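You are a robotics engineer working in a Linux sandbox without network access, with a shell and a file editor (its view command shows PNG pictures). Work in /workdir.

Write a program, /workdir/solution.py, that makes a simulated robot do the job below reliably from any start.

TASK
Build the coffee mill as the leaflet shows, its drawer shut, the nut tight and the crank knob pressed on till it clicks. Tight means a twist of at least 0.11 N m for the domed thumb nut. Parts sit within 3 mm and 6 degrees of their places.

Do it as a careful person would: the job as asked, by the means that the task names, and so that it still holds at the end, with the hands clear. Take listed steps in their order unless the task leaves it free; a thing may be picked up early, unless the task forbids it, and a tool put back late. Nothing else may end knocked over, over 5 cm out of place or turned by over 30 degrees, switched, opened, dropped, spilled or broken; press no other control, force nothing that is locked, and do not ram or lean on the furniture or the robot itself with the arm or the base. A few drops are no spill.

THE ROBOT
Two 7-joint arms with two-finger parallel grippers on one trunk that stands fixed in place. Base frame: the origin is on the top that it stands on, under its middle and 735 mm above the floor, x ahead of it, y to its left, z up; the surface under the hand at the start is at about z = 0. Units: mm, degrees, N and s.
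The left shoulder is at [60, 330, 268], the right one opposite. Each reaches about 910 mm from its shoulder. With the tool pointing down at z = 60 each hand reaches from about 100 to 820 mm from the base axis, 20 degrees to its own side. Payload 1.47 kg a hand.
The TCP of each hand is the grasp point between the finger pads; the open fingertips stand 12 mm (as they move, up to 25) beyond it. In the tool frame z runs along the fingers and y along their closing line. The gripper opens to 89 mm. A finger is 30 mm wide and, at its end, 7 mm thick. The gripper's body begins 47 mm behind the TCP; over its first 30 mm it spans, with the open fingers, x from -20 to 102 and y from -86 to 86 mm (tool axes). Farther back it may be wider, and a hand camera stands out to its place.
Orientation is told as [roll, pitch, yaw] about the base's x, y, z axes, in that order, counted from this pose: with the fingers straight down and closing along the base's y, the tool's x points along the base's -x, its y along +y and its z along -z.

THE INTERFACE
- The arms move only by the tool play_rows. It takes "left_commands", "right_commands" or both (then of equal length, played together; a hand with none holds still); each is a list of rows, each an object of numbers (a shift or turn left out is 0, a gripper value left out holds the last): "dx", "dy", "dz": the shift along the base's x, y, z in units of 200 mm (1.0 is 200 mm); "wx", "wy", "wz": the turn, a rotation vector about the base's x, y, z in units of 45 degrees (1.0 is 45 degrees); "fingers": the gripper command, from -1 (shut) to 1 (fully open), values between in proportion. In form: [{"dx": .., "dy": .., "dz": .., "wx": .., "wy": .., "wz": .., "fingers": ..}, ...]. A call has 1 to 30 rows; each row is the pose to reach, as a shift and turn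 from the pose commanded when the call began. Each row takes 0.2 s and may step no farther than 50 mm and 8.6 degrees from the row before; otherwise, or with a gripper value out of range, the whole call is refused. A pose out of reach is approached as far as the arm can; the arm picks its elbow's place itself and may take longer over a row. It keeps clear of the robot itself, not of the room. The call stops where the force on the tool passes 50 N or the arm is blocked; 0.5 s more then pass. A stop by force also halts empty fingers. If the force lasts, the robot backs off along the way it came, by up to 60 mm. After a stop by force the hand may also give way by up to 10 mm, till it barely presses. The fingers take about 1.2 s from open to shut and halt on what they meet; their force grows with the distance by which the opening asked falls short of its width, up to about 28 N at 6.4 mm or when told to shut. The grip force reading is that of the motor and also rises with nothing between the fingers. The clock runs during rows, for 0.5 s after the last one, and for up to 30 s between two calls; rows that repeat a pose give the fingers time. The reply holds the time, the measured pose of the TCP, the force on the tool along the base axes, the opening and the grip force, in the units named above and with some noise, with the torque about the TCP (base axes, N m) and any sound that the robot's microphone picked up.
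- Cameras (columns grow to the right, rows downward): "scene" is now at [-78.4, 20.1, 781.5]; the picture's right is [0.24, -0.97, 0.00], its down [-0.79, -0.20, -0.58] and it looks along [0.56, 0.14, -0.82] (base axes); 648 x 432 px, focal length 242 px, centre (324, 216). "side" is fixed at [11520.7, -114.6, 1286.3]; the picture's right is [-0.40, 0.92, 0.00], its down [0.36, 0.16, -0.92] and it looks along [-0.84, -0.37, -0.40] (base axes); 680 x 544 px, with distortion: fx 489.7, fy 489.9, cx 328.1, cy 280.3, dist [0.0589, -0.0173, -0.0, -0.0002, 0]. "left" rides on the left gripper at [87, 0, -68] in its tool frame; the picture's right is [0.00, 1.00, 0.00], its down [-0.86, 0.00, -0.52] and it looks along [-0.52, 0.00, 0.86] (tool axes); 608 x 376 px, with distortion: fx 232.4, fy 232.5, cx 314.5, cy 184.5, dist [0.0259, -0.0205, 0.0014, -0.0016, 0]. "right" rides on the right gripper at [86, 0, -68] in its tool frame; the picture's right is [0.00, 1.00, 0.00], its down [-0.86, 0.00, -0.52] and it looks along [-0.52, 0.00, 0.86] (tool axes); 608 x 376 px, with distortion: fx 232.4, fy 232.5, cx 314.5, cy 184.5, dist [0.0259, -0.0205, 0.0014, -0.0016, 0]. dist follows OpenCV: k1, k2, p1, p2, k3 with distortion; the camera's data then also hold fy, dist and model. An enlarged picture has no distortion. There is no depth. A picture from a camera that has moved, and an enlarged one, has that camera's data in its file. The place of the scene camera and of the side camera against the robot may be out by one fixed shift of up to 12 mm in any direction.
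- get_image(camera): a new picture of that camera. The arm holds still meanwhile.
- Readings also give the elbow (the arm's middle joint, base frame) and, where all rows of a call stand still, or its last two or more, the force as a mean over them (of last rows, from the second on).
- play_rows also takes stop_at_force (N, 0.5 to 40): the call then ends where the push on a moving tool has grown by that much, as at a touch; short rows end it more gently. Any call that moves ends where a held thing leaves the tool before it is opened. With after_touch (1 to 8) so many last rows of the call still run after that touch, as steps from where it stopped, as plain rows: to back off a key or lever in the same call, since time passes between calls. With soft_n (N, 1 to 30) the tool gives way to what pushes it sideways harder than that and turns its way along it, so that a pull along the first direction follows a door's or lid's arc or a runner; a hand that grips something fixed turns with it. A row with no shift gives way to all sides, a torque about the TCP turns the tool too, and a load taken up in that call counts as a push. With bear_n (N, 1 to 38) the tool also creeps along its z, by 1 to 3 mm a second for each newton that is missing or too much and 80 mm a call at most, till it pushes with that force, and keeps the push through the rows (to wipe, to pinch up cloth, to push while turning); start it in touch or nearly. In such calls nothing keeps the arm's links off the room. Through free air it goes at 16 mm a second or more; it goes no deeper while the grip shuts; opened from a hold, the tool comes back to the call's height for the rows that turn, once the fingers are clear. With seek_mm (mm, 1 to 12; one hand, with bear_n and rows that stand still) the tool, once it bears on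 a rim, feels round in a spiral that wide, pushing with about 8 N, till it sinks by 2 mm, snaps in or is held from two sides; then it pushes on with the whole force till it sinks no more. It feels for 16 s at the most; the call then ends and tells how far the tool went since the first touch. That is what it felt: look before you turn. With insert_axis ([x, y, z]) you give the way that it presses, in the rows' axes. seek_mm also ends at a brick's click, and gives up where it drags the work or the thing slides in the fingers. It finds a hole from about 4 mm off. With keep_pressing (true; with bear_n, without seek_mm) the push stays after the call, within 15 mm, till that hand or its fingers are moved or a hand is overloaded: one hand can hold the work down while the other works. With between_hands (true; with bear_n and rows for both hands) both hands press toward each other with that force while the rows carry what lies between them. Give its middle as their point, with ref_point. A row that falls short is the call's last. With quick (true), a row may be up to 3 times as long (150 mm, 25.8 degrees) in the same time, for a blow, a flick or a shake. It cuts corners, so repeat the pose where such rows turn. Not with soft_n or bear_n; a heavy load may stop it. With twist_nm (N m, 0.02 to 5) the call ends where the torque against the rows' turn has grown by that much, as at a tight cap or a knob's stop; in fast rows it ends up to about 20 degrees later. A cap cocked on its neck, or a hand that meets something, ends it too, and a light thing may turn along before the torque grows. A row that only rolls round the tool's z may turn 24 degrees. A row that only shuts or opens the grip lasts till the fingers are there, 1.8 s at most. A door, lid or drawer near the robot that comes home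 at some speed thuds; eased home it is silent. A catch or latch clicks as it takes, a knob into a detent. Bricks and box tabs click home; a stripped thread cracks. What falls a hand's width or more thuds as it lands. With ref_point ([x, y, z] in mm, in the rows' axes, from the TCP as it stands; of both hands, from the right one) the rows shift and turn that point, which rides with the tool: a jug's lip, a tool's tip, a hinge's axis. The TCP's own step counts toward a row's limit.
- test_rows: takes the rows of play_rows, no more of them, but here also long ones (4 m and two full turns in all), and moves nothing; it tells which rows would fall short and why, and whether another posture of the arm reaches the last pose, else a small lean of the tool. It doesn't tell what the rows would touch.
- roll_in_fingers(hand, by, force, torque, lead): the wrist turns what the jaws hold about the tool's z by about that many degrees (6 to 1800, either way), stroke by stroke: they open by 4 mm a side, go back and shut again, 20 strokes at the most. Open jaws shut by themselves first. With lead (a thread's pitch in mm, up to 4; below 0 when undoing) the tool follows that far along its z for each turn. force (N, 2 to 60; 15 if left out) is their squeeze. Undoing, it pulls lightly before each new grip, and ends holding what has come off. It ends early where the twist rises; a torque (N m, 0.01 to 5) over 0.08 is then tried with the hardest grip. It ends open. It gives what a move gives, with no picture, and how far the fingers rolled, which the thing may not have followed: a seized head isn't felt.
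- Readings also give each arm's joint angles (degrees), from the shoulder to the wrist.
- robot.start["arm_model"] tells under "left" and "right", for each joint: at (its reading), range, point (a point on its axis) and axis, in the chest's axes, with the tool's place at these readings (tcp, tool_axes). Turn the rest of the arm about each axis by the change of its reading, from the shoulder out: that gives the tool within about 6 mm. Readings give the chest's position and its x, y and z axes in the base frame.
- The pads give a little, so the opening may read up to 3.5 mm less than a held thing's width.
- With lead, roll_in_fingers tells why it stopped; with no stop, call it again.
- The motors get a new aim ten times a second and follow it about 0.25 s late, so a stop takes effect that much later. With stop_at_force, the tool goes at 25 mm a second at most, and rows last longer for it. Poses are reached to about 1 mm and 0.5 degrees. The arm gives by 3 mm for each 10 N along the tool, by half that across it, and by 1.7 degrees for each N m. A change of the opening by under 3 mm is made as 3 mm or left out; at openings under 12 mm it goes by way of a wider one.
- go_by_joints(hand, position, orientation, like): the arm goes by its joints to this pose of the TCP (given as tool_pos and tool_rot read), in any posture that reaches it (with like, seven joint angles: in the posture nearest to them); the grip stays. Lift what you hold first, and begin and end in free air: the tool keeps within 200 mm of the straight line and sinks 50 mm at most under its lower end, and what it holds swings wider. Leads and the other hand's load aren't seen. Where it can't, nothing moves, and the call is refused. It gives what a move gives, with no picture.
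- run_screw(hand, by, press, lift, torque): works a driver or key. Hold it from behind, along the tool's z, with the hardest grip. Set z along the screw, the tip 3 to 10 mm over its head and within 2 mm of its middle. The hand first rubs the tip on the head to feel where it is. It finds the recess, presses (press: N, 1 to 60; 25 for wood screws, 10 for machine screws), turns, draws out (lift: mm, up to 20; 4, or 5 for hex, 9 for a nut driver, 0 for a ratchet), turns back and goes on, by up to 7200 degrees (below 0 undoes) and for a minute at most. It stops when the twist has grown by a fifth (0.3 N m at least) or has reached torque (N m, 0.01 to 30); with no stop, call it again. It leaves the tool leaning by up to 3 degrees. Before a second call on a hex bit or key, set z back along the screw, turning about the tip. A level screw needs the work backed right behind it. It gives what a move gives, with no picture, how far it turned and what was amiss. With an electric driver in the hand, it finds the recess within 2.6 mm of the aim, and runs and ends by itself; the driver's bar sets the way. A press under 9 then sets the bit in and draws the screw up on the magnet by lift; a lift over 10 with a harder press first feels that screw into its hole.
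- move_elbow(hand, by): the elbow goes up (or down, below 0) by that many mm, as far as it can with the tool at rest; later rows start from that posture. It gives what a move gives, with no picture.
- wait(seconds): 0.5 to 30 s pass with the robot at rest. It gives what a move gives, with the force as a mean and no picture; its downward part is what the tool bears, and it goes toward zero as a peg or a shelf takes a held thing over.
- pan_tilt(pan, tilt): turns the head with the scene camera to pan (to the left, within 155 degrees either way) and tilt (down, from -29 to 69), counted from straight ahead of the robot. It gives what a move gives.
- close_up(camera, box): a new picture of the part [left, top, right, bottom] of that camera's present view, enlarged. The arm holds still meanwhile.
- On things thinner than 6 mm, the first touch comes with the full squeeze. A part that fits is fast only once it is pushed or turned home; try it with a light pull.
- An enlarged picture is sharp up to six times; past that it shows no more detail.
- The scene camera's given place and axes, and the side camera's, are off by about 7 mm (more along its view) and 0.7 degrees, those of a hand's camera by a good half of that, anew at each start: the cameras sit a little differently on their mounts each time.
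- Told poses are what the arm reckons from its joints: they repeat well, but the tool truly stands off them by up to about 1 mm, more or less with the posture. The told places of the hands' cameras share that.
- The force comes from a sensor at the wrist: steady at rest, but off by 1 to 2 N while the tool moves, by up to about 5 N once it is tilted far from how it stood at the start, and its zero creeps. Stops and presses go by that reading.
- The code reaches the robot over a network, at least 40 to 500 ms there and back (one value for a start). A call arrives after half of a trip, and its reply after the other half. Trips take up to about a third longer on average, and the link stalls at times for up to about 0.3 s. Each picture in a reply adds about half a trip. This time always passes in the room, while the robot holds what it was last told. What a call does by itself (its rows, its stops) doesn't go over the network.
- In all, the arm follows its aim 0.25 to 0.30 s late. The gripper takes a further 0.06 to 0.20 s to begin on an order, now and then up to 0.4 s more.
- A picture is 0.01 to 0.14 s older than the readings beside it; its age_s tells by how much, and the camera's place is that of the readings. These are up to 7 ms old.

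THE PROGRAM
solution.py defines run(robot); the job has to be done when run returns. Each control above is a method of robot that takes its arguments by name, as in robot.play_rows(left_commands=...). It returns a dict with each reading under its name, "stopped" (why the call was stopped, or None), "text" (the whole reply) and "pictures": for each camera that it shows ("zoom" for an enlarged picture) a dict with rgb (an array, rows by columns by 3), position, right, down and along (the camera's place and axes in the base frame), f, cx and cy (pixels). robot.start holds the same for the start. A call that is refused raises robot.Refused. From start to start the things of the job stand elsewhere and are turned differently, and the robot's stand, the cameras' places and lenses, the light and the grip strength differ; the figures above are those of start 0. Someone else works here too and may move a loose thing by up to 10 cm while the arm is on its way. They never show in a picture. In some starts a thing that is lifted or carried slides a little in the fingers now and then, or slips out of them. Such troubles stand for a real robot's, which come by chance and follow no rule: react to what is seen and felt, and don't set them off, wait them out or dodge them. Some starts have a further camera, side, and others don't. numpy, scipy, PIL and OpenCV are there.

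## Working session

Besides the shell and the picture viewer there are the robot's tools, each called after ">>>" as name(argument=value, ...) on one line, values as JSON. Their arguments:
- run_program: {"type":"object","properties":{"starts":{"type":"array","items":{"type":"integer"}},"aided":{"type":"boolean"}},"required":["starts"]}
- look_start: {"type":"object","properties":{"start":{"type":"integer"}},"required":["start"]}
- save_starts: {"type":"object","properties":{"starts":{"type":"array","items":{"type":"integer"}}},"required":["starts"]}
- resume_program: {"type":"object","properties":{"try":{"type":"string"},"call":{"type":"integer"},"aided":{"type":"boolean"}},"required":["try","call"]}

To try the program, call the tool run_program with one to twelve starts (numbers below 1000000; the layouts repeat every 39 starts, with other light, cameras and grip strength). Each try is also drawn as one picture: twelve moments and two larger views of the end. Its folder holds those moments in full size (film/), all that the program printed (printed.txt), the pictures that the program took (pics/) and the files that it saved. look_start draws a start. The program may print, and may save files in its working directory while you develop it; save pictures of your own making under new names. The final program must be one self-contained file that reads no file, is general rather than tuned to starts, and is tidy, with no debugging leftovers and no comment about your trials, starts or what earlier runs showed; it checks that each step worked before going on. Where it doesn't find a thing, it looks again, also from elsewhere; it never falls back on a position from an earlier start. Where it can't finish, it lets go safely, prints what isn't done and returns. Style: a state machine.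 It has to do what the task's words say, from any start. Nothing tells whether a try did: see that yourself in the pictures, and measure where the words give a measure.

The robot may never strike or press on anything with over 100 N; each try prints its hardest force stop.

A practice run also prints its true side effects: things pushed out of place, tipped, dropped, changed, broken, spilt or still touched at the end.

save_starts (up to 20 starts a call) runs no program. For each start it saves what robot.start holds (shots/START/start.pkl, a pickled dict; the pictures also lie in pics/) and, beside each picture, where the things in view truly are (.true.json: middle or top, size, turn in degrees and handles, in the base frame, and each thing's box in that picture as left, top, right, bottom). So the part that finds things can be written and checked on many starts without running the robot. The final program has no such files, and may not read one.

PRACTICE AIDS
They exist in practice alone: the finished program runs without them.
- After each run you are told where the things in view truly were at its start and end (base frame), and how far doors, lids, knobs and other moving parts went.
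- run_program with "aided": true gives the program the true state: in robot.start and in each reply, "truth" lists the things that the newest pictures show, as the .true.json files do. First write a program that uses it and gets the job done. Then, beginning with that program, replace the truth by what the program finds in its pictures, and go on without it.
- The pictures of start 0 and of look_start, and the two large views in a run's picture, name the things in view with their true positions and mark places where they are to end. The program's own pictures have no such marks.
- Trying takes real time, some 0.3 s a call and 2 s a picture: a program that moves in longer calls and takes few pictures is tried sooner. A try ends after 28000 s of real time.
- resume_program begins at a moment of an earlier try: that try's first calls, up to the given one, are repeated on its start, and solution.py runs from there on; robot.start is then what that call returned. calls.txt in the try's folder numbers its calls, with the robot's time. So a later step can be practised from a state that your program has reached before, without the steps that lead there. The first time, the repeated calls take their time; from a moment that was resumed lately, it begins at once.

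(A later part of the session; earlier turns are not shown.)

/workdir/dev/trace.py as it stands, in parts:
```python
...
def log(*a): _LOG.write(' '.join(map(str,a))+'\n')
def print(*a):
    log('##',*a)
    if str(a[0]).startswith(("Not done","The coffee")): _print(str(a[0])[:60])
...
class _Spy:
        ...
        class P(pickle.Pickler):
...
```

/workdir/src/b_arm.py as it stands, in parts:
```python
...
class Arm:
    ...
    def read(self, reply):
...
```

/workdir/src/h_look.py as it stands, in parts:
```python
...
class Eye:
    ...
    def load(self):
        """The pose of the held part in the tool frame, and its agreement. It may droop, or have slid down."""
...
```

```bash
cd /workdir; python3 - <<'EOF'
import cv2,numpy as np,glob,pickle,re
ims=[]
def pick(s,pat,k=0):
    L=open(f'runs/039_start{s}/log.txt').read(); L=L[L.index('TEST DROP of the '+pat[0]):]
    return int(re.findall(r'  P(\d+) '+pat[1],L)[k])
for s,pat,k in ((7,('drawer','seated'),0),(7,('drawer','candidates'),0),(13,('spindle','seated'),0),(13,('spindle','candidates'),0),(12,('lid','candidates'),0),(11,('setting ring','loose'),5)):
    n=pick(s,pat,k); d=pickle.load(open(f'runs/039_start{s}/k/{n:03d}.pkl','rb')); print(s,n,d['truth'].get(pat[0]))
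    ims.append(cv2.resize(cv2.imread(f'runs/039_start{s}/v/{n:03d}.jpg'),(608,378)))
cv2.imwrite('/tmp/a.png',np.vstack([np.hstack(ims[i:i+2]) for i in range(0,6,2)]))
EOF
awk '/TEST DROP of the setting/{f=1} f' runs/039_start11/log.txt | grep -v "^CHOOSE\| play5 \|^RECOVER\|loose" | cut -c1-150 | head -36
```

```text
7 18 {'name': 'grounds drawer', 'centre': [497.0, -263.0, 63.0], 'size': [72.0, 120.0, 50.0], 'yaw': -5.0, 'tilt': 62, 'foot_top_z': [-8.0, 135.0]}
7 23 {'name': 'grounds drawer', 'centre': [497.0, -263.0, 63.0], 'size': [72.0, 120.0, 50.0], 'yaw': -5.0, 'tilt': 62, 'foot_top_z': [-8.0, 135.0]}
13 40 {'name': 'mill spindle', 'centre': [473.0, -141.0, 71.0], 'size': [22.0, 22.0, 125.0], 'yaw': -20.0, 'tilt': 0, 'foot_top_z': [9.0, 134.0]}
13 45 {'name': 'mill spindle', 'centre': [473.0, -141.0, 71.0], 'size': [22.0, 22.0, 125.0], 'yaw': -20.0, 'tilt': 0, 'foot_top_z': [9.0, 134.0]}
12 127 {'name': 'copper hopper lid', 'centre': [707.0, -29.0, 48.0], 'size': [92.0, 88.0, 24.0], 'yaw': -99.0, 'tilt': 51, 'foot_top_z': [1.0, 95.0]}
11 183 {'name': 'setting ring', 'centre': [619.0, -216.0, 13.0], 'size': [34.0, 34.0, 8.0], 'yaw': 12.0, 'tilt': 0, 'foot_top_z': [9.0, 18.0]}
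## ALIGN: TEST DROP of the setting ring
    634 r play1 t1243 [583.2 -204.5 219.7] [0 20 -139] F [-0.5 0.3 -0.7] g 53.6 
LOCATE setting ring call 634 t1243 real 1815 cpu 443
    635 r play2 t1244 [583.3 -204.4 259.9] [0 20 -139] F [-0.7 0.1 -0.6] g 53.6 
    636 r go_b t1246 [506.7 -225.5 327.2] [0 20 -165] F [-0.4 -0.3 -0.5] g 53.6 
  P176 candidates setting ring 0.83 [620 -216 13] t0 0.61 [623 -207 26] t90 0.60 [620 -225 26] t90 0.40 [602 -211 124] t90 true [619.0, -216.0, 13.0] 
    645 r go_b t1259 [579.5 -286.9 154.1] [0 30 -120] F [-0.5 0.1 -0.7] g 53.6 
    646 r go_b t1260 [579.4 -286.5 93.9] [0 30 -120] F [-0.9 0.0 -0.5] g 53.6 
PLAN setting ring call 652 t1260 real 1845 cpu 451
  plan knob aside tilt -27>-27 lift 0.0 w 27.0 47.0 [] at [618 -266 40] to [545 -317 40]
PICK knob call 652 t1260 real 1870 cpu 469
    653 r play1 t1285 [579.3 -286.9 93.9] [0 30 -120] F [-0.6 0.1 -0.4] g 46.8 
    654 r go_b t1287 [628.6 -294.7 97.7] [8 27 -52] F [-0.4 -0.2 -0.8] g 46.8 
    657 r play1 t1291 [619.6 -297.4 97.3] [8 27 -58] F [-0.3 0.3 -0.5] g 46.8 
    658 r play14f t1295 [611.5 -267.8 40.2] [8 27 -58] F [-0.6 0.7 0.3] g 46.8 
    660 r play1 t1298 [611.7 -268.7 40.5] [8 27 -58] F [-1.3 -1.1 2.2] g 26.4 
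    661 r play5f t1300 [611.2 -268.3 59.8] [8 27 -58] F [-0.2 0.0 -0.9] g 26.4 
SET_ASIDE knob call 661 t1300 real 1896 cpu 470
    662 r go_b t1301 [545.0 -316.6 85.2] [-0 27 -90] F [-0.2 -0.2 -0.6] g 26.4 
    663 r play21f t1306 [545.4 -317.4 40.8] [0 27 -90] F [-0.5 0.2 0.0] g 26.4 TOUCH
    664 r play1 t1308 [545.4 -317.4 40.8] [-0 27 -90] F [-0.4 0.3 -0.4] g 46.8 
    665 r play3 t1309 [545.0 -347.5 98.7] [0 27 -90] F [-0.3 0.2 -0.5] g 46.8 
LOCATE knob call 665 t1309 real 1905 cpu 470
    666 r go_b t1312 [466.1 -309.5 325.6] [0 20 180] F [-0.2 -0.2 -0.1] g 46.8 
  P184 candidates knob 0.84 [545 -309 21] t77 0.69 [545 -312 26] t0 0.60 [545 -312 26] t180 0.17 [374 -393 12] t77 true [544.0, -309.0, 21.0] 77
    675 r go_b t1325 [553.9 -303.3 138.5] [-0 -10 30] F [-0.8 0.1 -0.2] g 46.8 
PLAN knob call 679 t1325 real 1934 cpu 477
  plan setting ring final tilt -40>-40 lift 0.0 w 34 54 [] at [623 -220 38] to [544 -159 198]
PICK setting ring call 679 t1325 real 1937 cpu 480
    680 r play1 t1334 [553.9 -303.2 138.6] [-0 -10 30] F [-0.8 0.3 -0.3] g 54.0 
    681 r go_b t1340 [648.6 -257.0 138.4] [-15 34 -78] F [-0.2 0.2 -0.5] g 54.0 
    682 r go_b t1342 [648.7 -253.1 87.4] [0 40 -52] F [-0.7 -0.1 -0.4] g 54.0 
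    685 r play1 t1345 [648.3 -253.2 87.5] [0 40 -51] F [-0.6 0.3 -0.6] g 54.0 
    686 r play13f t1348 [622.3 -220.4 37.8] [0 40 -51] F [-0.4 -0.3 -0.5] g 54.0 
    688 r play1 t1351 [622.3 -220.4 37.8] [0 40 -51] F [-0.3 0.2 0.0] g 31.6 
    689 r play23f t1355 [622.9 -221.1 106.5] [0 40 -51] F [-0.3 0.0 -0.5] g 31.6 TOUCH
```

View /tmp/a.png

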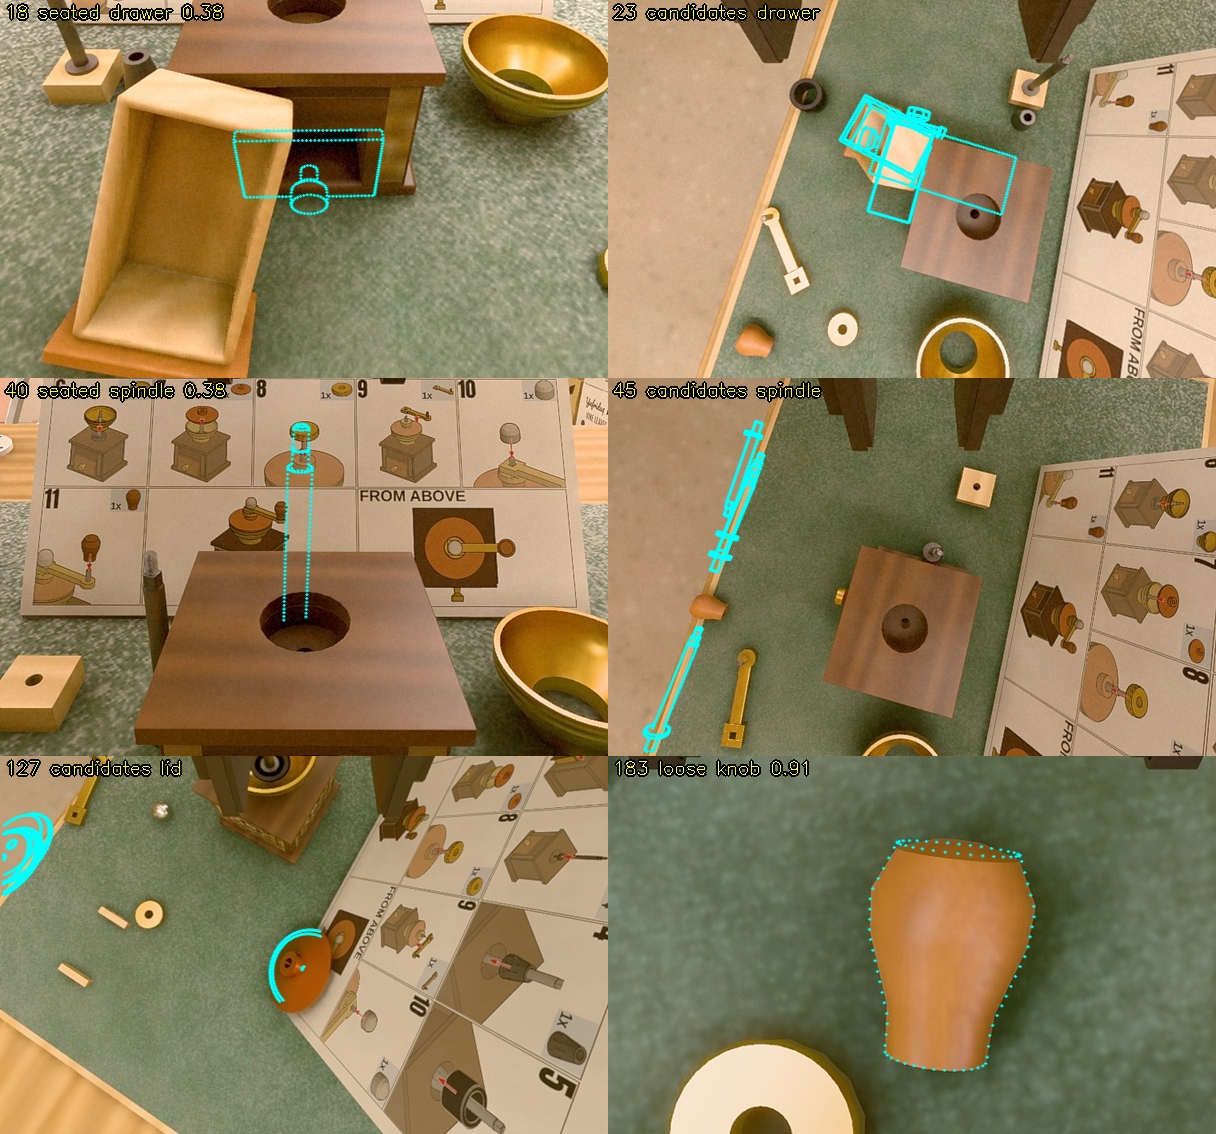

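```bash
cd /workdir; ls; ls dev; wc -l src/*.py; cat dev/build.sh; cat dev/ed.py
```

```text
__pycache__
data
dev
pics
runs
shots
solution.py
src
start0
tools_truth.py
__pycache__
build.sh
c2.py
c3.py
ck.py
collect.py
drop.txt
dry.py
e014.py
e018.py
e020.py
e021.py
e022.py
e023.py
ed.py
exp.py
exp_cone.py
exp_nut.py
fake.py
lib.py
load.py
meas1.py
meas2.py
meas3.py
meas4.py
mont.py
p.sh
par.pkl
par2.pkl
re_.py
refine.py
s.sh
show.py
st.py
surv.py
t1.py
t10.py
t11.py
t12.py
t13.py
t14.py
t15.py
t2.py
t3.py
t4.py
t5.py
t6.py
t7.py
t8.py
t9.py
trace.py
v.py
vis0.py
vt.py
  113 src/a_base.py
  171 src/b_arm.py
  137 src/c_shapes.py
  150 src/d_kit.py
  159 src/e_plan.py
  271 src/f_vision.py
  182 src/g_grasp.py
  189 src/h_look.py
  537 src/i_job.py
 1909 total
#!/bin/bash
cd /workdir; cat src/*.py > solution.py
[ "$1" = clean ] || cat dev/trace.py >> solution.py
python3 -m py_compile solution.py && python3 -m pyflakes solution.py 2>/dev/null | head; wc -l solution.py
def sub(f,a,b,n=1):
    f='/workdir/src/'+f if '/' not in f else f
    s=open(f).read(); assert s.count(a)>=1,(f,a); assert n==0 or s.count(a)==1,('several',f,a); open(f,'w').write(s.replace(a,b))
```

```bash
cd /workdir; cat src/i_job.py
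```

```text
# ---------------------------------------------------------------- the job

class State(Enum):
    FIND_BOARD = auto()
    FIND_CASE = auto()
    SURVEY = auto()
    CHOOSE = auto()
    LOCATE = auto()
    PLAN = auto()
    PICK = auto()
    SET_ASIDE = auto()
    ALIGN = auto()
    INSERT = auto()
    CHECK = auto()
    SHUT = auto()
    TIGHTEN = auto()
    CLICK = auto()
    AIM = auto()
    RECOVER = auto()
    FINISH = auto()


STEPS = {'put in the drawer': 'drawer', 'shut the drawer': State.SHUT, 'set in the spindle': 'spindle',
         'put on the cone burr': 'cone', 'put on the ring burr': 'ring burr', 'put on the hopper': 'hopper',
         'put on the lid': 'lid', 'put on the setting ring': 'setting ring', 'put on the crank': 'crank',
         'put on the nut': 'nut', 'tighten the nut': State.TIGHTEN, 'put on the knob': 'knob',
         'click the knob home': State.CLICK, 'turn the crank as the leaflet shows': State.AIM,
         'see that the drawer is still shut': State.SHUT}
MOST_ATTEMPTS = 10
STATIONS = [(x, -120, 0) for x in (-255, 0, 255)]
FAR_STATIONS = [(-330, 60, 0), (330, 60, 0), (-130, -300, 0), (130, -300, 0), (-400, -260, 0), (400, -260, 0)]
PECKS = [(0, 0), (1, 0), (-1, 0), (0, 0.9), (0, -0.9), (2, 0), (-2, 0), (1.2, 1.1), (-1.2, -1.1), (1.2, -1.1), (-1.2, 1.1), (3.2, 0), (-3.2, 0),
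         (0, 1.9), (0, -1.9), (2.5, 1.2), (2.5, -1.2)]
TWIST = 0.17
CLICKED_HEIGHT = 43.7
SPINDLE_PLAY = 0.8


class Job:
    """The state machine. Each state has a method of its name, which returns the next state."""

    def __init__(self, robot):
        self.robot, self.bench = robot, Bench(table=np.eye(4))
        self.hands = [Hand(robot, side, self.bench) for side in ('left', 'right')]
        self.hand, self.helper = self.hands
        self.eye = self.planner = self.task = self.part = self.trouble = None
        self.todo, self.attempts, self.is_surveyed = list(STEPS), 0, False
        self.built, self.last_seen, self.exits = {}, {}, {}

    def run(self, state=State.FIND_BOARD):
        while state:
            try:
                state = getattr(self, state.name.lower())()
            except Trouble as trouble:
                self.trouble = trouble
                print(f'{state.name}: {trouble}')
                state = None if state is State.FINISH else self.again(State.RECOVER)
        print('Not done: ' + '; '.join(self.todo) if self.todo else 'The coffee mill is built.')

    def again(self, state):
        """Counts one more attempt at the present step; gives the state, or FINISH after too many."""
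        self.attempts += 1
        return state if self.attempts <= MOST_ATTEMPTS else State.FINISH

    # ------------------------------------------------------------ what is known

    def place_case(self, pose):
        self.bench.update({name: pose @ on_case for name, on_case in self.built.items()}, case=pose)

    def fix(self, name, pose):
        """Notes a part as built in."""
        self.bench[name], self.built[name] = pose, inverse(self.bench['case']) @ pose

    def forget(self, name):
        if name in self.bench:
            self.last_seen[name] = middle_of(name, self.bench.pop(name))
        self.built.pop(name, None)

    def home(self, name):
        """Where the part belongs. The crank goes on pointing at the robot, where the other hand can hold it."""
        pose = self.bench['case'] @ PARTS[name].seat.pose
        if name == 'crank':
            return placed(spun(180 * Z), pose[:3, 3])
        return self.bench['crank'] @ inverse(PARTS['crank'].seat.pose) @ PARTS[name].seat.pose if name == 'knob' else pose

    def least_agreement(self):
        """What a measurement of the part has to reach to be trusted; the more attempts have failed, the less."""
        return max(PARTS[self.part].clarity - 0.1 * (self.attempts // 3), 0.45)

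    def see_case(self):
        """Measures the case from where the hand is, if it shows from there."""
        if self.eye.sees_case():
            pose, agreement = self.eye.case(8, 4)
            if agreement < 0.5:
                raise CaseMoved('the case is not where it was')
            self.place_case(pose)

    def see_spindle(self):
        pose, agreement = self.eye.spindle(self.home('spindle'), 6.5)
        if agreement < 0.4:
            raise Trouble('the spindle is not seen in the case')
        self.fix('spindle', pose)

    def see_crank(self):
        """Measures the crank on the spindle, and moves what rides on it along."""
        level = placed(spun(heading(self.bench['crank'][:3, 0]) * Z), self.home('crank')[:3, 3])
        for turn in (9, 180):
            pose, agreement = self.eye.crank(level, turn)
            if agreement > 0.5:
                self.turn_crank(pose)
                return
        raise Trouble('the crank is not seen on the spindle')

    def turn_crank(self, pose):
        change = pose @ inverse(self.bench['crank'])
        for name in self.built.keys() & {'crank', 'nut', 'knob'}:
            self.fix(name, change @ self.bench[name])

    def view_mill(self, point, distance, direction):
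        """Looks at this point of the case's frame, along this direction of it."""
        case = self.bench['case']
        self.hand.face(carry(case, point), distance, case[:3, :3] @ direction)
        self.see_case()

    def view_crank(self):
        self.view_mill(SPINDLE_TIP + 70 * Z, 240, (0.3 * np.sin(self.attempts), 0.2, -1))
        self.see_crank()

    def see_seated(self, name):
        """Looks at a part on the mill, from up to three sides. Gives how far it stands out of its home, or None."""
        seat = PARTS[name].seat
        middle = carry(inverse(self.bench['case']), middle_of(name, self.home(name)))
        for x, y in ((0, 1), (0.8, 0.6), (-0.8, 0.6)):
            self.view_mill(middle + 50 * seat.is_level * seat.back, 230, (x, y, -1.2 if seat.is_level else -0.55))
            home = self.home(name)
            pose, agreement = self.eye.seated(name, home)
            if agreement > 0.5:
                self.fix(name, pose)
                return carry(inverse(home), pose[:3, 3]) @ seat.back
        return None

    # ------------------------------------------------------------ moves in tight places

    def reach_in(self, hand, pose, gap, slack=2.0):
        """Goes from the stand-off to the pose, with the fingers open and ready to stop at a touch."""
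        self.exits[hand] = pose @ frame(-STAND_OFF * Z)
        hand.move(self.exits[hand], gap=gap)
        if hand.feel(pose, 5, 5) and norm(hand.pose[:3, 3] - pose[:3, 3]) > slack:
            raise Trouble('the fingers met something on their way in')

    def let_go(self, hand, gap):
        hand.load = None
        hand.grip(gap)
        self.exits[hand] = hand.goal @ frame(-STAND_OFF * Z)
        self.back_out(hand)

    def back_out(self, hand):
        if hand in self.exits:
            hand.move(self.exits.pop(hand), step=25)

    def from_above(self, point, gap, names, turn=0.0):
        """The best upright tool pose with the fingertips at this point, that can also roll on by `turn`."""
        poses = np.array([placed(pointing_down(yaw), point + finger_reach(gap) * Z) for yaw in range(0, 360, 10)])
        joints, _ = self.hand.chain.upright(poses)
        return self.hand.choose(poses, gap + 14, names, np.abs(joints[:, 6] - turn / 2) / 10)

    # ------------------------------------------------------------ states that look

    def find_board(self):
        for hand in self.hands:
            hand.park()
        for pan, tilt in ((0, 53), (20, 48), (-20, 48), (0, 62), (0, 40)):
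            self.robot.pan_tilt(pan=pan, tilt=tilt)
            data = self.robot.get_image(camera='scene')['pictures']['scene']
            pose = np.vstack([np.column_stack([data[key] for key in ('right', 'down', 'along', 'position')]), (0, 0, 0, 1)])
            board, match = find_board(Picture(data, pose))
            if match > 0.3:
                self.bench.update({name: board @ on_board for name, on_board in ON_BOARD.items()})
                self.hand, self.helper = self.hands[::1 if self.bench['case'][1, 3] > 0 else -1]
                self.eye, self.planner = Eye(self.hand), Planner(self.hand, self.built)
                return State.FIND_CASE
        raise Trouble('the board is not in view')

    def find_case(self):
        for direction in ((0, 0.3, -1), (0.5, 0.3, -1), (-0.5, 0.3, -1)):
            case = self.bench['case']
            self.hand.face(carry(case, CASE_HEIGHT * Z), 330, case[:3, :3] @ direction)
            if not self.eye.is_calibrated and not self.eye.calibrate():
                continue
            for reach, turn in ((30, 6), (120, 44)):
                pose, agreement = self.eye.case(reach, turn)
                if agreement > 0.55:
                    self.place_case(pose)
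                    return State.CHOOSE if self.is_surveyed else State.SURVEY
        raise CaseMoved('the case was not found')

    def survey(self):
        """Finds the loose parts. The board is set by the case while that stands in its place."""
        board = self.bench['case'] @ inverse(ON_BOARD['case'])
        if norm((board - self.bench['board'])[:3, 3]) < 30 and norm(turn_between(board, self.bench['board'])) < 5:
            self.bench.update({name: board @ on_board for name, on_board in ON_BOARD.items()})
        self.last_seen = self.eye.survey([self.eye.overview(point) for point in carry(self.bench['board'], STATIONS)])
        self.is_surveyed = True
        return State.CHOOSE

    def locate(self):
        """Looks for one part, in any attitude: first where it was last seen, then everywhere."""
        name = self.part
        self.forget(name)
        near = self.last_seen.pop(name, self.bench['case'][:3, 3]) * (1, 1, 0)
        points = [point for group in (STATIONS, FAR_STATIONS)
                  for point in sorted(carry(self.bench['board'], group), key=lambda point: norm(point - near))]
        best, most = None, 0.55
        for point in [near] + points:
            with suppress(Trouble):
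                pose, agreement = self.eye.find(name, point)
                if agreement > most:
                    best, most = pose, agreement
            if most > (PARTS[name].clarity + 0.74) / 2:
                break
        if best is None:
            raise Trouble(f'the {name} was not found')
        self.bench[name] = best
        return State.PLAN

    # ------------------------------------------------------------ states that move a part

    def choose(self):
        if not self.todo:
            return State.FINISH
        step = STEPS[self.todo[0]]
        return step if isinstance(step, State) else State.PLAN

    def step_done(self):
        print('Done:', self.todo.pop(0))
        self.attempts = 0
        return State.CHOOSE

    def plan(self):
        """Takes the next part to the mill if it can; else it first moves that part, or one that is in the way."""
        name = STEPS[self.todo[0]]
        for self.part in (name, *self.last_seen):
            if self.part not in self.bench:
                return State.LOCATE
        self.task, tried = self.planner.to_mill(name, self.home(name)) or self.planner.aside(name), {name}
        while self.task and set(self.task.blockers) - tried:
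            blocker = next(other for other in self.task.blockers if other not in tried)
            tried.add(blocker)
            self.task = self.planner.aside(blocker) or self.task
        if not self.task:
            self.forget(name)
            raise Trouble(f'no grasp was found for the {name}')
        self.part = self.task.name
        return State.PICK

    def pick(self):
        hand, task, name = self.hand, self.task, self.part
        planned = self.bench[name] @ task.grasp
        hand.grip(task.opening)
        hand.travel(planned @ frame(-STAND_OFF * Z))
        pose, agreement = self.eye.loose(name, self.bench[name], 8)
        if agreement < self.least_agreement():
            self.forget(name)
            raise Trouble(f'the {name} is not as it was seen')
        self.bench[name], grasp = pose, pose @ task.grasp
        if norm(grasp[:3, 3] - planned[:3, 3]) > 10 or norm(turn_between(planned, grasp)) > 8:
            raise Trouble(f'the {name} lies otherwise than it seemed')
        self.forget(name)
        self.planner.failed.append(grasp)
        self.reach_in(hand, grasp, task.opening)
        hand.settle(grasp, 1.0)
        hand.grip(0)
        if not max(0.45 * task.width, task.width - (5 if task.is_final else 15)) < hand.gap < task.width + 3:
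            raise Trouble(f'the fingers closed to {hand.gap} mm on the {name}')
        self.planner.failed.pop()
        hand.load, hand.load_pose, hand.load_gap = name, inverse(grasp) @ pose, hand.gap
        skin = carry(pose, SHAPES[name].skin)
        heights = np.arange(20, 160, 10)
        self.exits[hand] = shifted(grasp, heights[np.argmax(self.bench.room(skin + heights[:, None, None] * Z, 0.0) > 8)] * Z)
        if hand.feel(self.exits[hand], 5, 5):
            hand.feel(grasp, 5)
            self.let_go(hand, task.opening)
            raise Trouble(f'the {name} is caught on something')
        del self.exits[hand]
        return State.ALIGN if task.is_final else State.SET_ASIDE

    def see_load(self):
        pose, agreement = self.eye.load()
        if agreement < self.least_agreement() - 0.1:
            raise Trouble(f'the {self.part} is not seen well in the fingers')
        self.hand.load_pose = pose

    def set_aside(self, height=45):
        hand, place = self.hand, self.task.place
        tool = shifted(place @ inverse(hand.load_pose), height * Z)
        hand.travel(tool)
        self.exits[hand] = tool
        hand.feel(shifted(tool, -(height + 6) * Z), 3, 2.5)
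        self.bench[hand.load] = place
        self.let_go(hand, self.task.opening)
        return State.LOCATE

    def tool_for(self, height):
        """The tool pose that has the held part this far before its home, in line with its guide."""
        name, seat, home = self.part, PARTS[self.part].seat, self.home(self.part)
        pose = placed(self.task.place, home[:3, 3]) if PARTS[name].is_round else home
        if seat.guide == 'spindle':
            off_axis = (carry(self.bench['spindle'], SPINDLE_TIP - 5 * Z) - home[:3, 3]) * (1, 1, 0)
            share = np.interp(height, (self.task.lift + 8, seat.entry - 18), (0, 1)) if seat.centred else 1
            pose = shifted(pose, share * off_axis)
        if seat.guide == 'crank':
            pose = shifted(pose, (carry(self.bench['crank'], PIN_TIP) - home[:3, 3]) * (1, 1, 0))
        if name == 'crank':
            pose = pose @ spun(wrapped(heading(self.bench['spindle'][:3, 0]), 90) * Z)
        return shifted(pose, height * self.way_out()) @ inverse(self.hand.load_pose)

    def way_out(self):
        return self.bench['case'][:3, :3] @ PARTS[self.part].seat.back

    def align(self):
        """Measures the held part and its guide from where the camera sees both, and brings the part before the guide."""
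        hand, seat = self.hand, PARTS[self.part].seat
        hover = self.tool_for(seat.arrive)
        eye = (hover @ self.eye.mount)[:3, 3]
        forward = unit((hover[:3, 3] - eye) * (1, 1, 0))
        shifts = grid(np.arange(-160, 121, 20), np.arange(-120, 121, 40), (0, 30, 70, 120)) @ [forward, np.cross(forward, Z), Z]
        poses = np.array([shifted(hover, shift) for shift in shifts])
        slant = from_vertical(eye + shifts - carry(self.bench[seat.guide], LANDMARKS[seat.guide]).mean(0))
        costs = 150 * (1 - self.eye.share_in_view(poses, seat.guide)) + 0.5 * slant + 0.1 * norm(shifts)
        costs += hand.toll(*hand.chain.upright(poses))
        hand.travel(*poses[np.argsort(costs)[:4]])
        self.see_load()
        self.see_case()
        if seat.guide == 'spindle':
            self.see_spindle()
        if seat.guide == 'crank':
            self.see_crank()
        hand.travel(self.tool_for(seat.arrive))
        return State.INSERT

    def insert(self):
        """Feels the part into its home; where it catches, it draws back a little and tries to the side."""
        hand, seat, lift, out = self.hand, PARTS[self.part].seat, self.task.lift, self.way_out()
        self.exits[hand] = self.tool_for(seat.arrive)
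        across = hand.goal[:3, 1] - (hand.goal[:3, 1] @ out) * out
        sides = np.array([np.cross(unit(across), out), unit(across)])
        sides[0] *= np.sign(sides[0, 2]) if seat.is_level else 1
        if hand.feel(self.tool_for(seat.entry + 5), 5, 5):
            raise Trouble(f'the {self.part} met something above its place')
        centre, caught_at, pecks = np.zeros(3), seat.entry + 2, list(PECKS)
        while pecks:
            offset = centre + pecks.pop(0) @ sides
            start, end = caught_at + 3, lift if lift else -4
            way = [shifted(self.tool_for(height), offset) for height in np.linspace(start, end, int((start - end) / 2) + 1)]
            hand.settle(way[0], 0.6 if start < seat.entry else 1.4)
            touched = hand.play(way[1:], stop_at_force=4)
            height = (hand.pose[:3, 3] - self.tool_for(0)[:3, 3]) @ out
            if not touched or height < lift + seat.past:
                break
            hand.move(shifted(hand.goal, 3 * out))
            if height < caught_at - 4:
                centre, pecks = offset, PECKS[1:]
            caught_at = height
        else:
            raise Trouble(f'the {self.part} caught {caught_at:.0f} mm before its place')
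        home = shifted(hand.goal @ hand.load_pose, -height * out)
        if self.part == 'crank':
            turn = wrapped(180 - heading(home[:3, 0])) * Z
            hand.move(*(turned_about(hand.goal, home[:3, 3], share * turn) for share in np.linspace(0, 1, 9)[1:]))
            home = turned_about(home, home[:3, 3], turn)
        self.fix(self.part, shifted(home, height * out) if seat.is_level else home)
        self.let_go(hand, self.task.opening)
        return State.CHECK

    def check(self):
        """Sees whether the part sits in its place; if not, it is a loose part again."""
        name, seat = self.part, PARTS[self.part].seat
        allowed = seat.let_go[1] + 8 if seat.is_level else 12 if name == 'knob' else 3.5
        stands_out = self.see_seated(name)
        if stands_out is None:
            self.forget(name)
            raise Trouble(f'the {name} is not seen on the mill')
        if stands_out > allowed:
            del self.built[name]
            raise Trouble(f'the {name} has not gone home')
        return self.step_done()

    # ------------------------------------------------------------ states that fasten

    def shut(self):
        """Pushes the drawer by its knob with the closed fingers, till a picture shows it home."""
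        hand, stands_out = self.hand, self.see_seated('drawer')
        if stands_out is None:
            raise Trouble('the drawer is not seen in the case')
        if stands_out < 1.8:
            return self.step_done()
        home = self.home('drawer')
        out = -home[:3, 1]
        end = placed(pointing_down(heading(out) + 180), carry(home, DRAWER_KNOB) + 15 * out + (finger_reach(0) - 12) * Z)
        start = shifted(end, (stands_out + 10) * out)
        hand.grip(0)
        hand.travel(start @ frame(-STAND_OFF * Z))
        self.reach_in(hand, start, 0)
        hand.move(shifted(end, min(stands_out, 12) * out), step=4, stop_at_force=4) or hand.feel(shifted(end, -3 * out), 3, 1.5)
        self.fix('drawer', home)
        hand.move(shifted(hand.goal, 12 * out))
        self.let_go(hand, 40)
        return self.again(State.SHUT)

    def over_nut(self, turn=0.0):
        """Brings the open fingers round the nut."""
        rest = self.bench.keys() - {'nut'}
        pose = self.from_above(self.bench['nut'][:3, 3] + 4 * Z, 22, rest, turn)
        self.hand.grip(40)
        self.hand.travel(pose @ frame(-STAND_OFF * Z))
        return pose

    def tighten(self):
        """One hand holds the crank's end as a loose fork, the other rolls the nut down."""
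        hand, helper = self.hand, self.helper
        self.view_crank()
        hand.park()
        crank = self.bench['crank']
        end = carry(crank, (CRANK_ARM + 2, 0, 0))
        forks = np.array([placed(pointing_down(heading(crank[:3, 0]) + 180 + yaw, tilt), end) @ frame(-8 * Z)
                          for yaw in range(-30, 31, 10) for tilt in (52, 62, 72)])
        fork = helper.choose(forks, 50, None, norm(turn_between(forks[10], forks)) / 6)
        helper.grip(50)
        helper.travel(fork @ frame(-STAND_OFF * Z))
        self.reach_in(helper, fork, 50)
        helper.grip(23)
        self.bench['other hand'] = helper.pose
        self.reach_in(hand, self.over_nut(), 40)
        for _ in range(6):
            hand.roll(1800, force=15, torque=TWIST, lead=1)
            if 'rose to the torque' in hand.text:
                break
        else:
            raise Trouble('the nut does not get tight')
        self.fix('nut', crank @ frame(8 * Z))
        self.release_crank()
        return self.step_done()

    def release_crank(self):
        self.hand.grip(40)
        self.back_out(self.hand)
        self.hand.park()
        self.bench.pop('other hand', None)
        self.let_go(self.helper, 50)
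        self.helper.park()

    def click(self):
        """Squeezes the knob and the crank's end together, so that the loose case takes no force."""
        hand = self.hand
        self.view_crank()
        middle = carry(self.bench['crank'], PIN_TIP) * (1, 1, 0) + (self.home('crank')[2, 3] + CLICKED_HEIGHT / 2) * Z
        poses = np.array([placed(pointing_down(yaw, 90) @ spun(side * Z), middle) @ frame(-8 * Z)
                          for yaw in range(0, 360, 10) for side in (-90, 90)])
        pose = hand.choose(poses, 80)
        hand.grip(80)
        hand.travel(pose @ frame(-STAND_OFF * Z))
        self.reach_in(hand, pose, 80)
        hand.grip(50)
        hand.grip(0)
        clicked = 'snap' in hand.text or 'click' in hand.text or abs(hand.gap - CLICKED_HEIGHT) < 0.5
        self.let_go(hand, 80)
        if not clicked:
            raise Trouble('the knob did not click')
        return self.step_done()

    def aim(self):
        """Takes the tight nut, turns the crank till it points along the case's x, and sets the spindle upright."""
        hand = self.hand
        self.view_crank()
        case, crank = self.bench['case'], self.bench['crank']
        turn = wrapped(heading(case[:3, 0]) - heading(crank[:3, 0]) + 90) - 90
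        lean = (crank - case)[:3, 3] * (1, 1, 0)
        if max(abs(turn), norm(lean)) < 1.1 + 0.3 * self.attempts:
            return self.step_done()
        nut = self.over_nut(turn)
        self.reach_in(hand, nut, 40)
        hand.grip(0)
        hand.move(*(turned_about(nut, nut[:3, 3], share * turn * Z) for share in (1 / 3, 2 / 3, 1)))
        hand.settle(shifted(hand.goal, -lean - SPINDLE_PLAY * case[:3, 0]), 0.6)
        self.turn_crank(shifted(turned_about(crank, nut[:3, 3], turn * Z), -lean))
        self.let_go(hand, 40)
        return self.again(State.AIM)

    # ------------------------------------------------------------ states that clear up

    def free_hands(self):
        if self.helper in self.exits:
            self.release_crank()
        if self.hand in self.exits and not self.hand.load:
            self.hand.grip(min(self.hand.gap + 10, FULL_GAP))
        self.back_out(self.hand)

    def recover(self):
        """Gets the hands free, and goes on from what is known."""
        hand = self.hand
        if 'case' not in self.bench:
            return State.FIND_BOARD
        if isinstance(self.trouble, Slipped):
            self.last_seen[hand.load], hand.load = hand.pose[:3, 3], None
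            hand.grip(self.task.opening)
            self.back_out(hand)
            near_home = norm((self.last_seen[self.part] - self.home(self.part)[:3, 3])[:2]) < 50
            return State.CHECK if self.task.is_final and near_home else State.LOCATE
        self.free_hands()
        if hand.load:
            self.task.setbacks += 1
            if self.task.is_final and self.task.setbacks < 3 and not isinstance(self.trouble, (CaseMoved, Twisted)):
                return State.ALIGN
            self.put_down()
        return State.FIND_CASE if isinstance(self.trouble, CaseMoved) else State.CHOOSE

    def put_down(self):
        """Sets the held part on a free spot, with the hand tilted as it was when it took it."""
        hand, task = self.hand, self.task
        turn, spots = placed(task.origin @ task.grasp @ hand.load_pose, (0, 0, 0)), self.planner.free_spots(hand.load)
        places = np.array([resting(SHAPES[hand.load], spin @ turn, spots[task.setbacks % len(spots)], BOARD_HEIGHT) for spin in SPINS])
        task.place = hand.choose(places @ inverse(hand.load_pose), task.opening, self.bench.keys() - set(GROUND)) @ hand.load_pose
        self.set_aside(100)
        self.forget(task.name)

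    def finish(self):
        """Puts down what is still held and takes the hands away."""
        self.free_hands()
        if self.hand.load:
            self.put_down()
        self.hand.park()


def run(robot):
    Job(robot).run()
```

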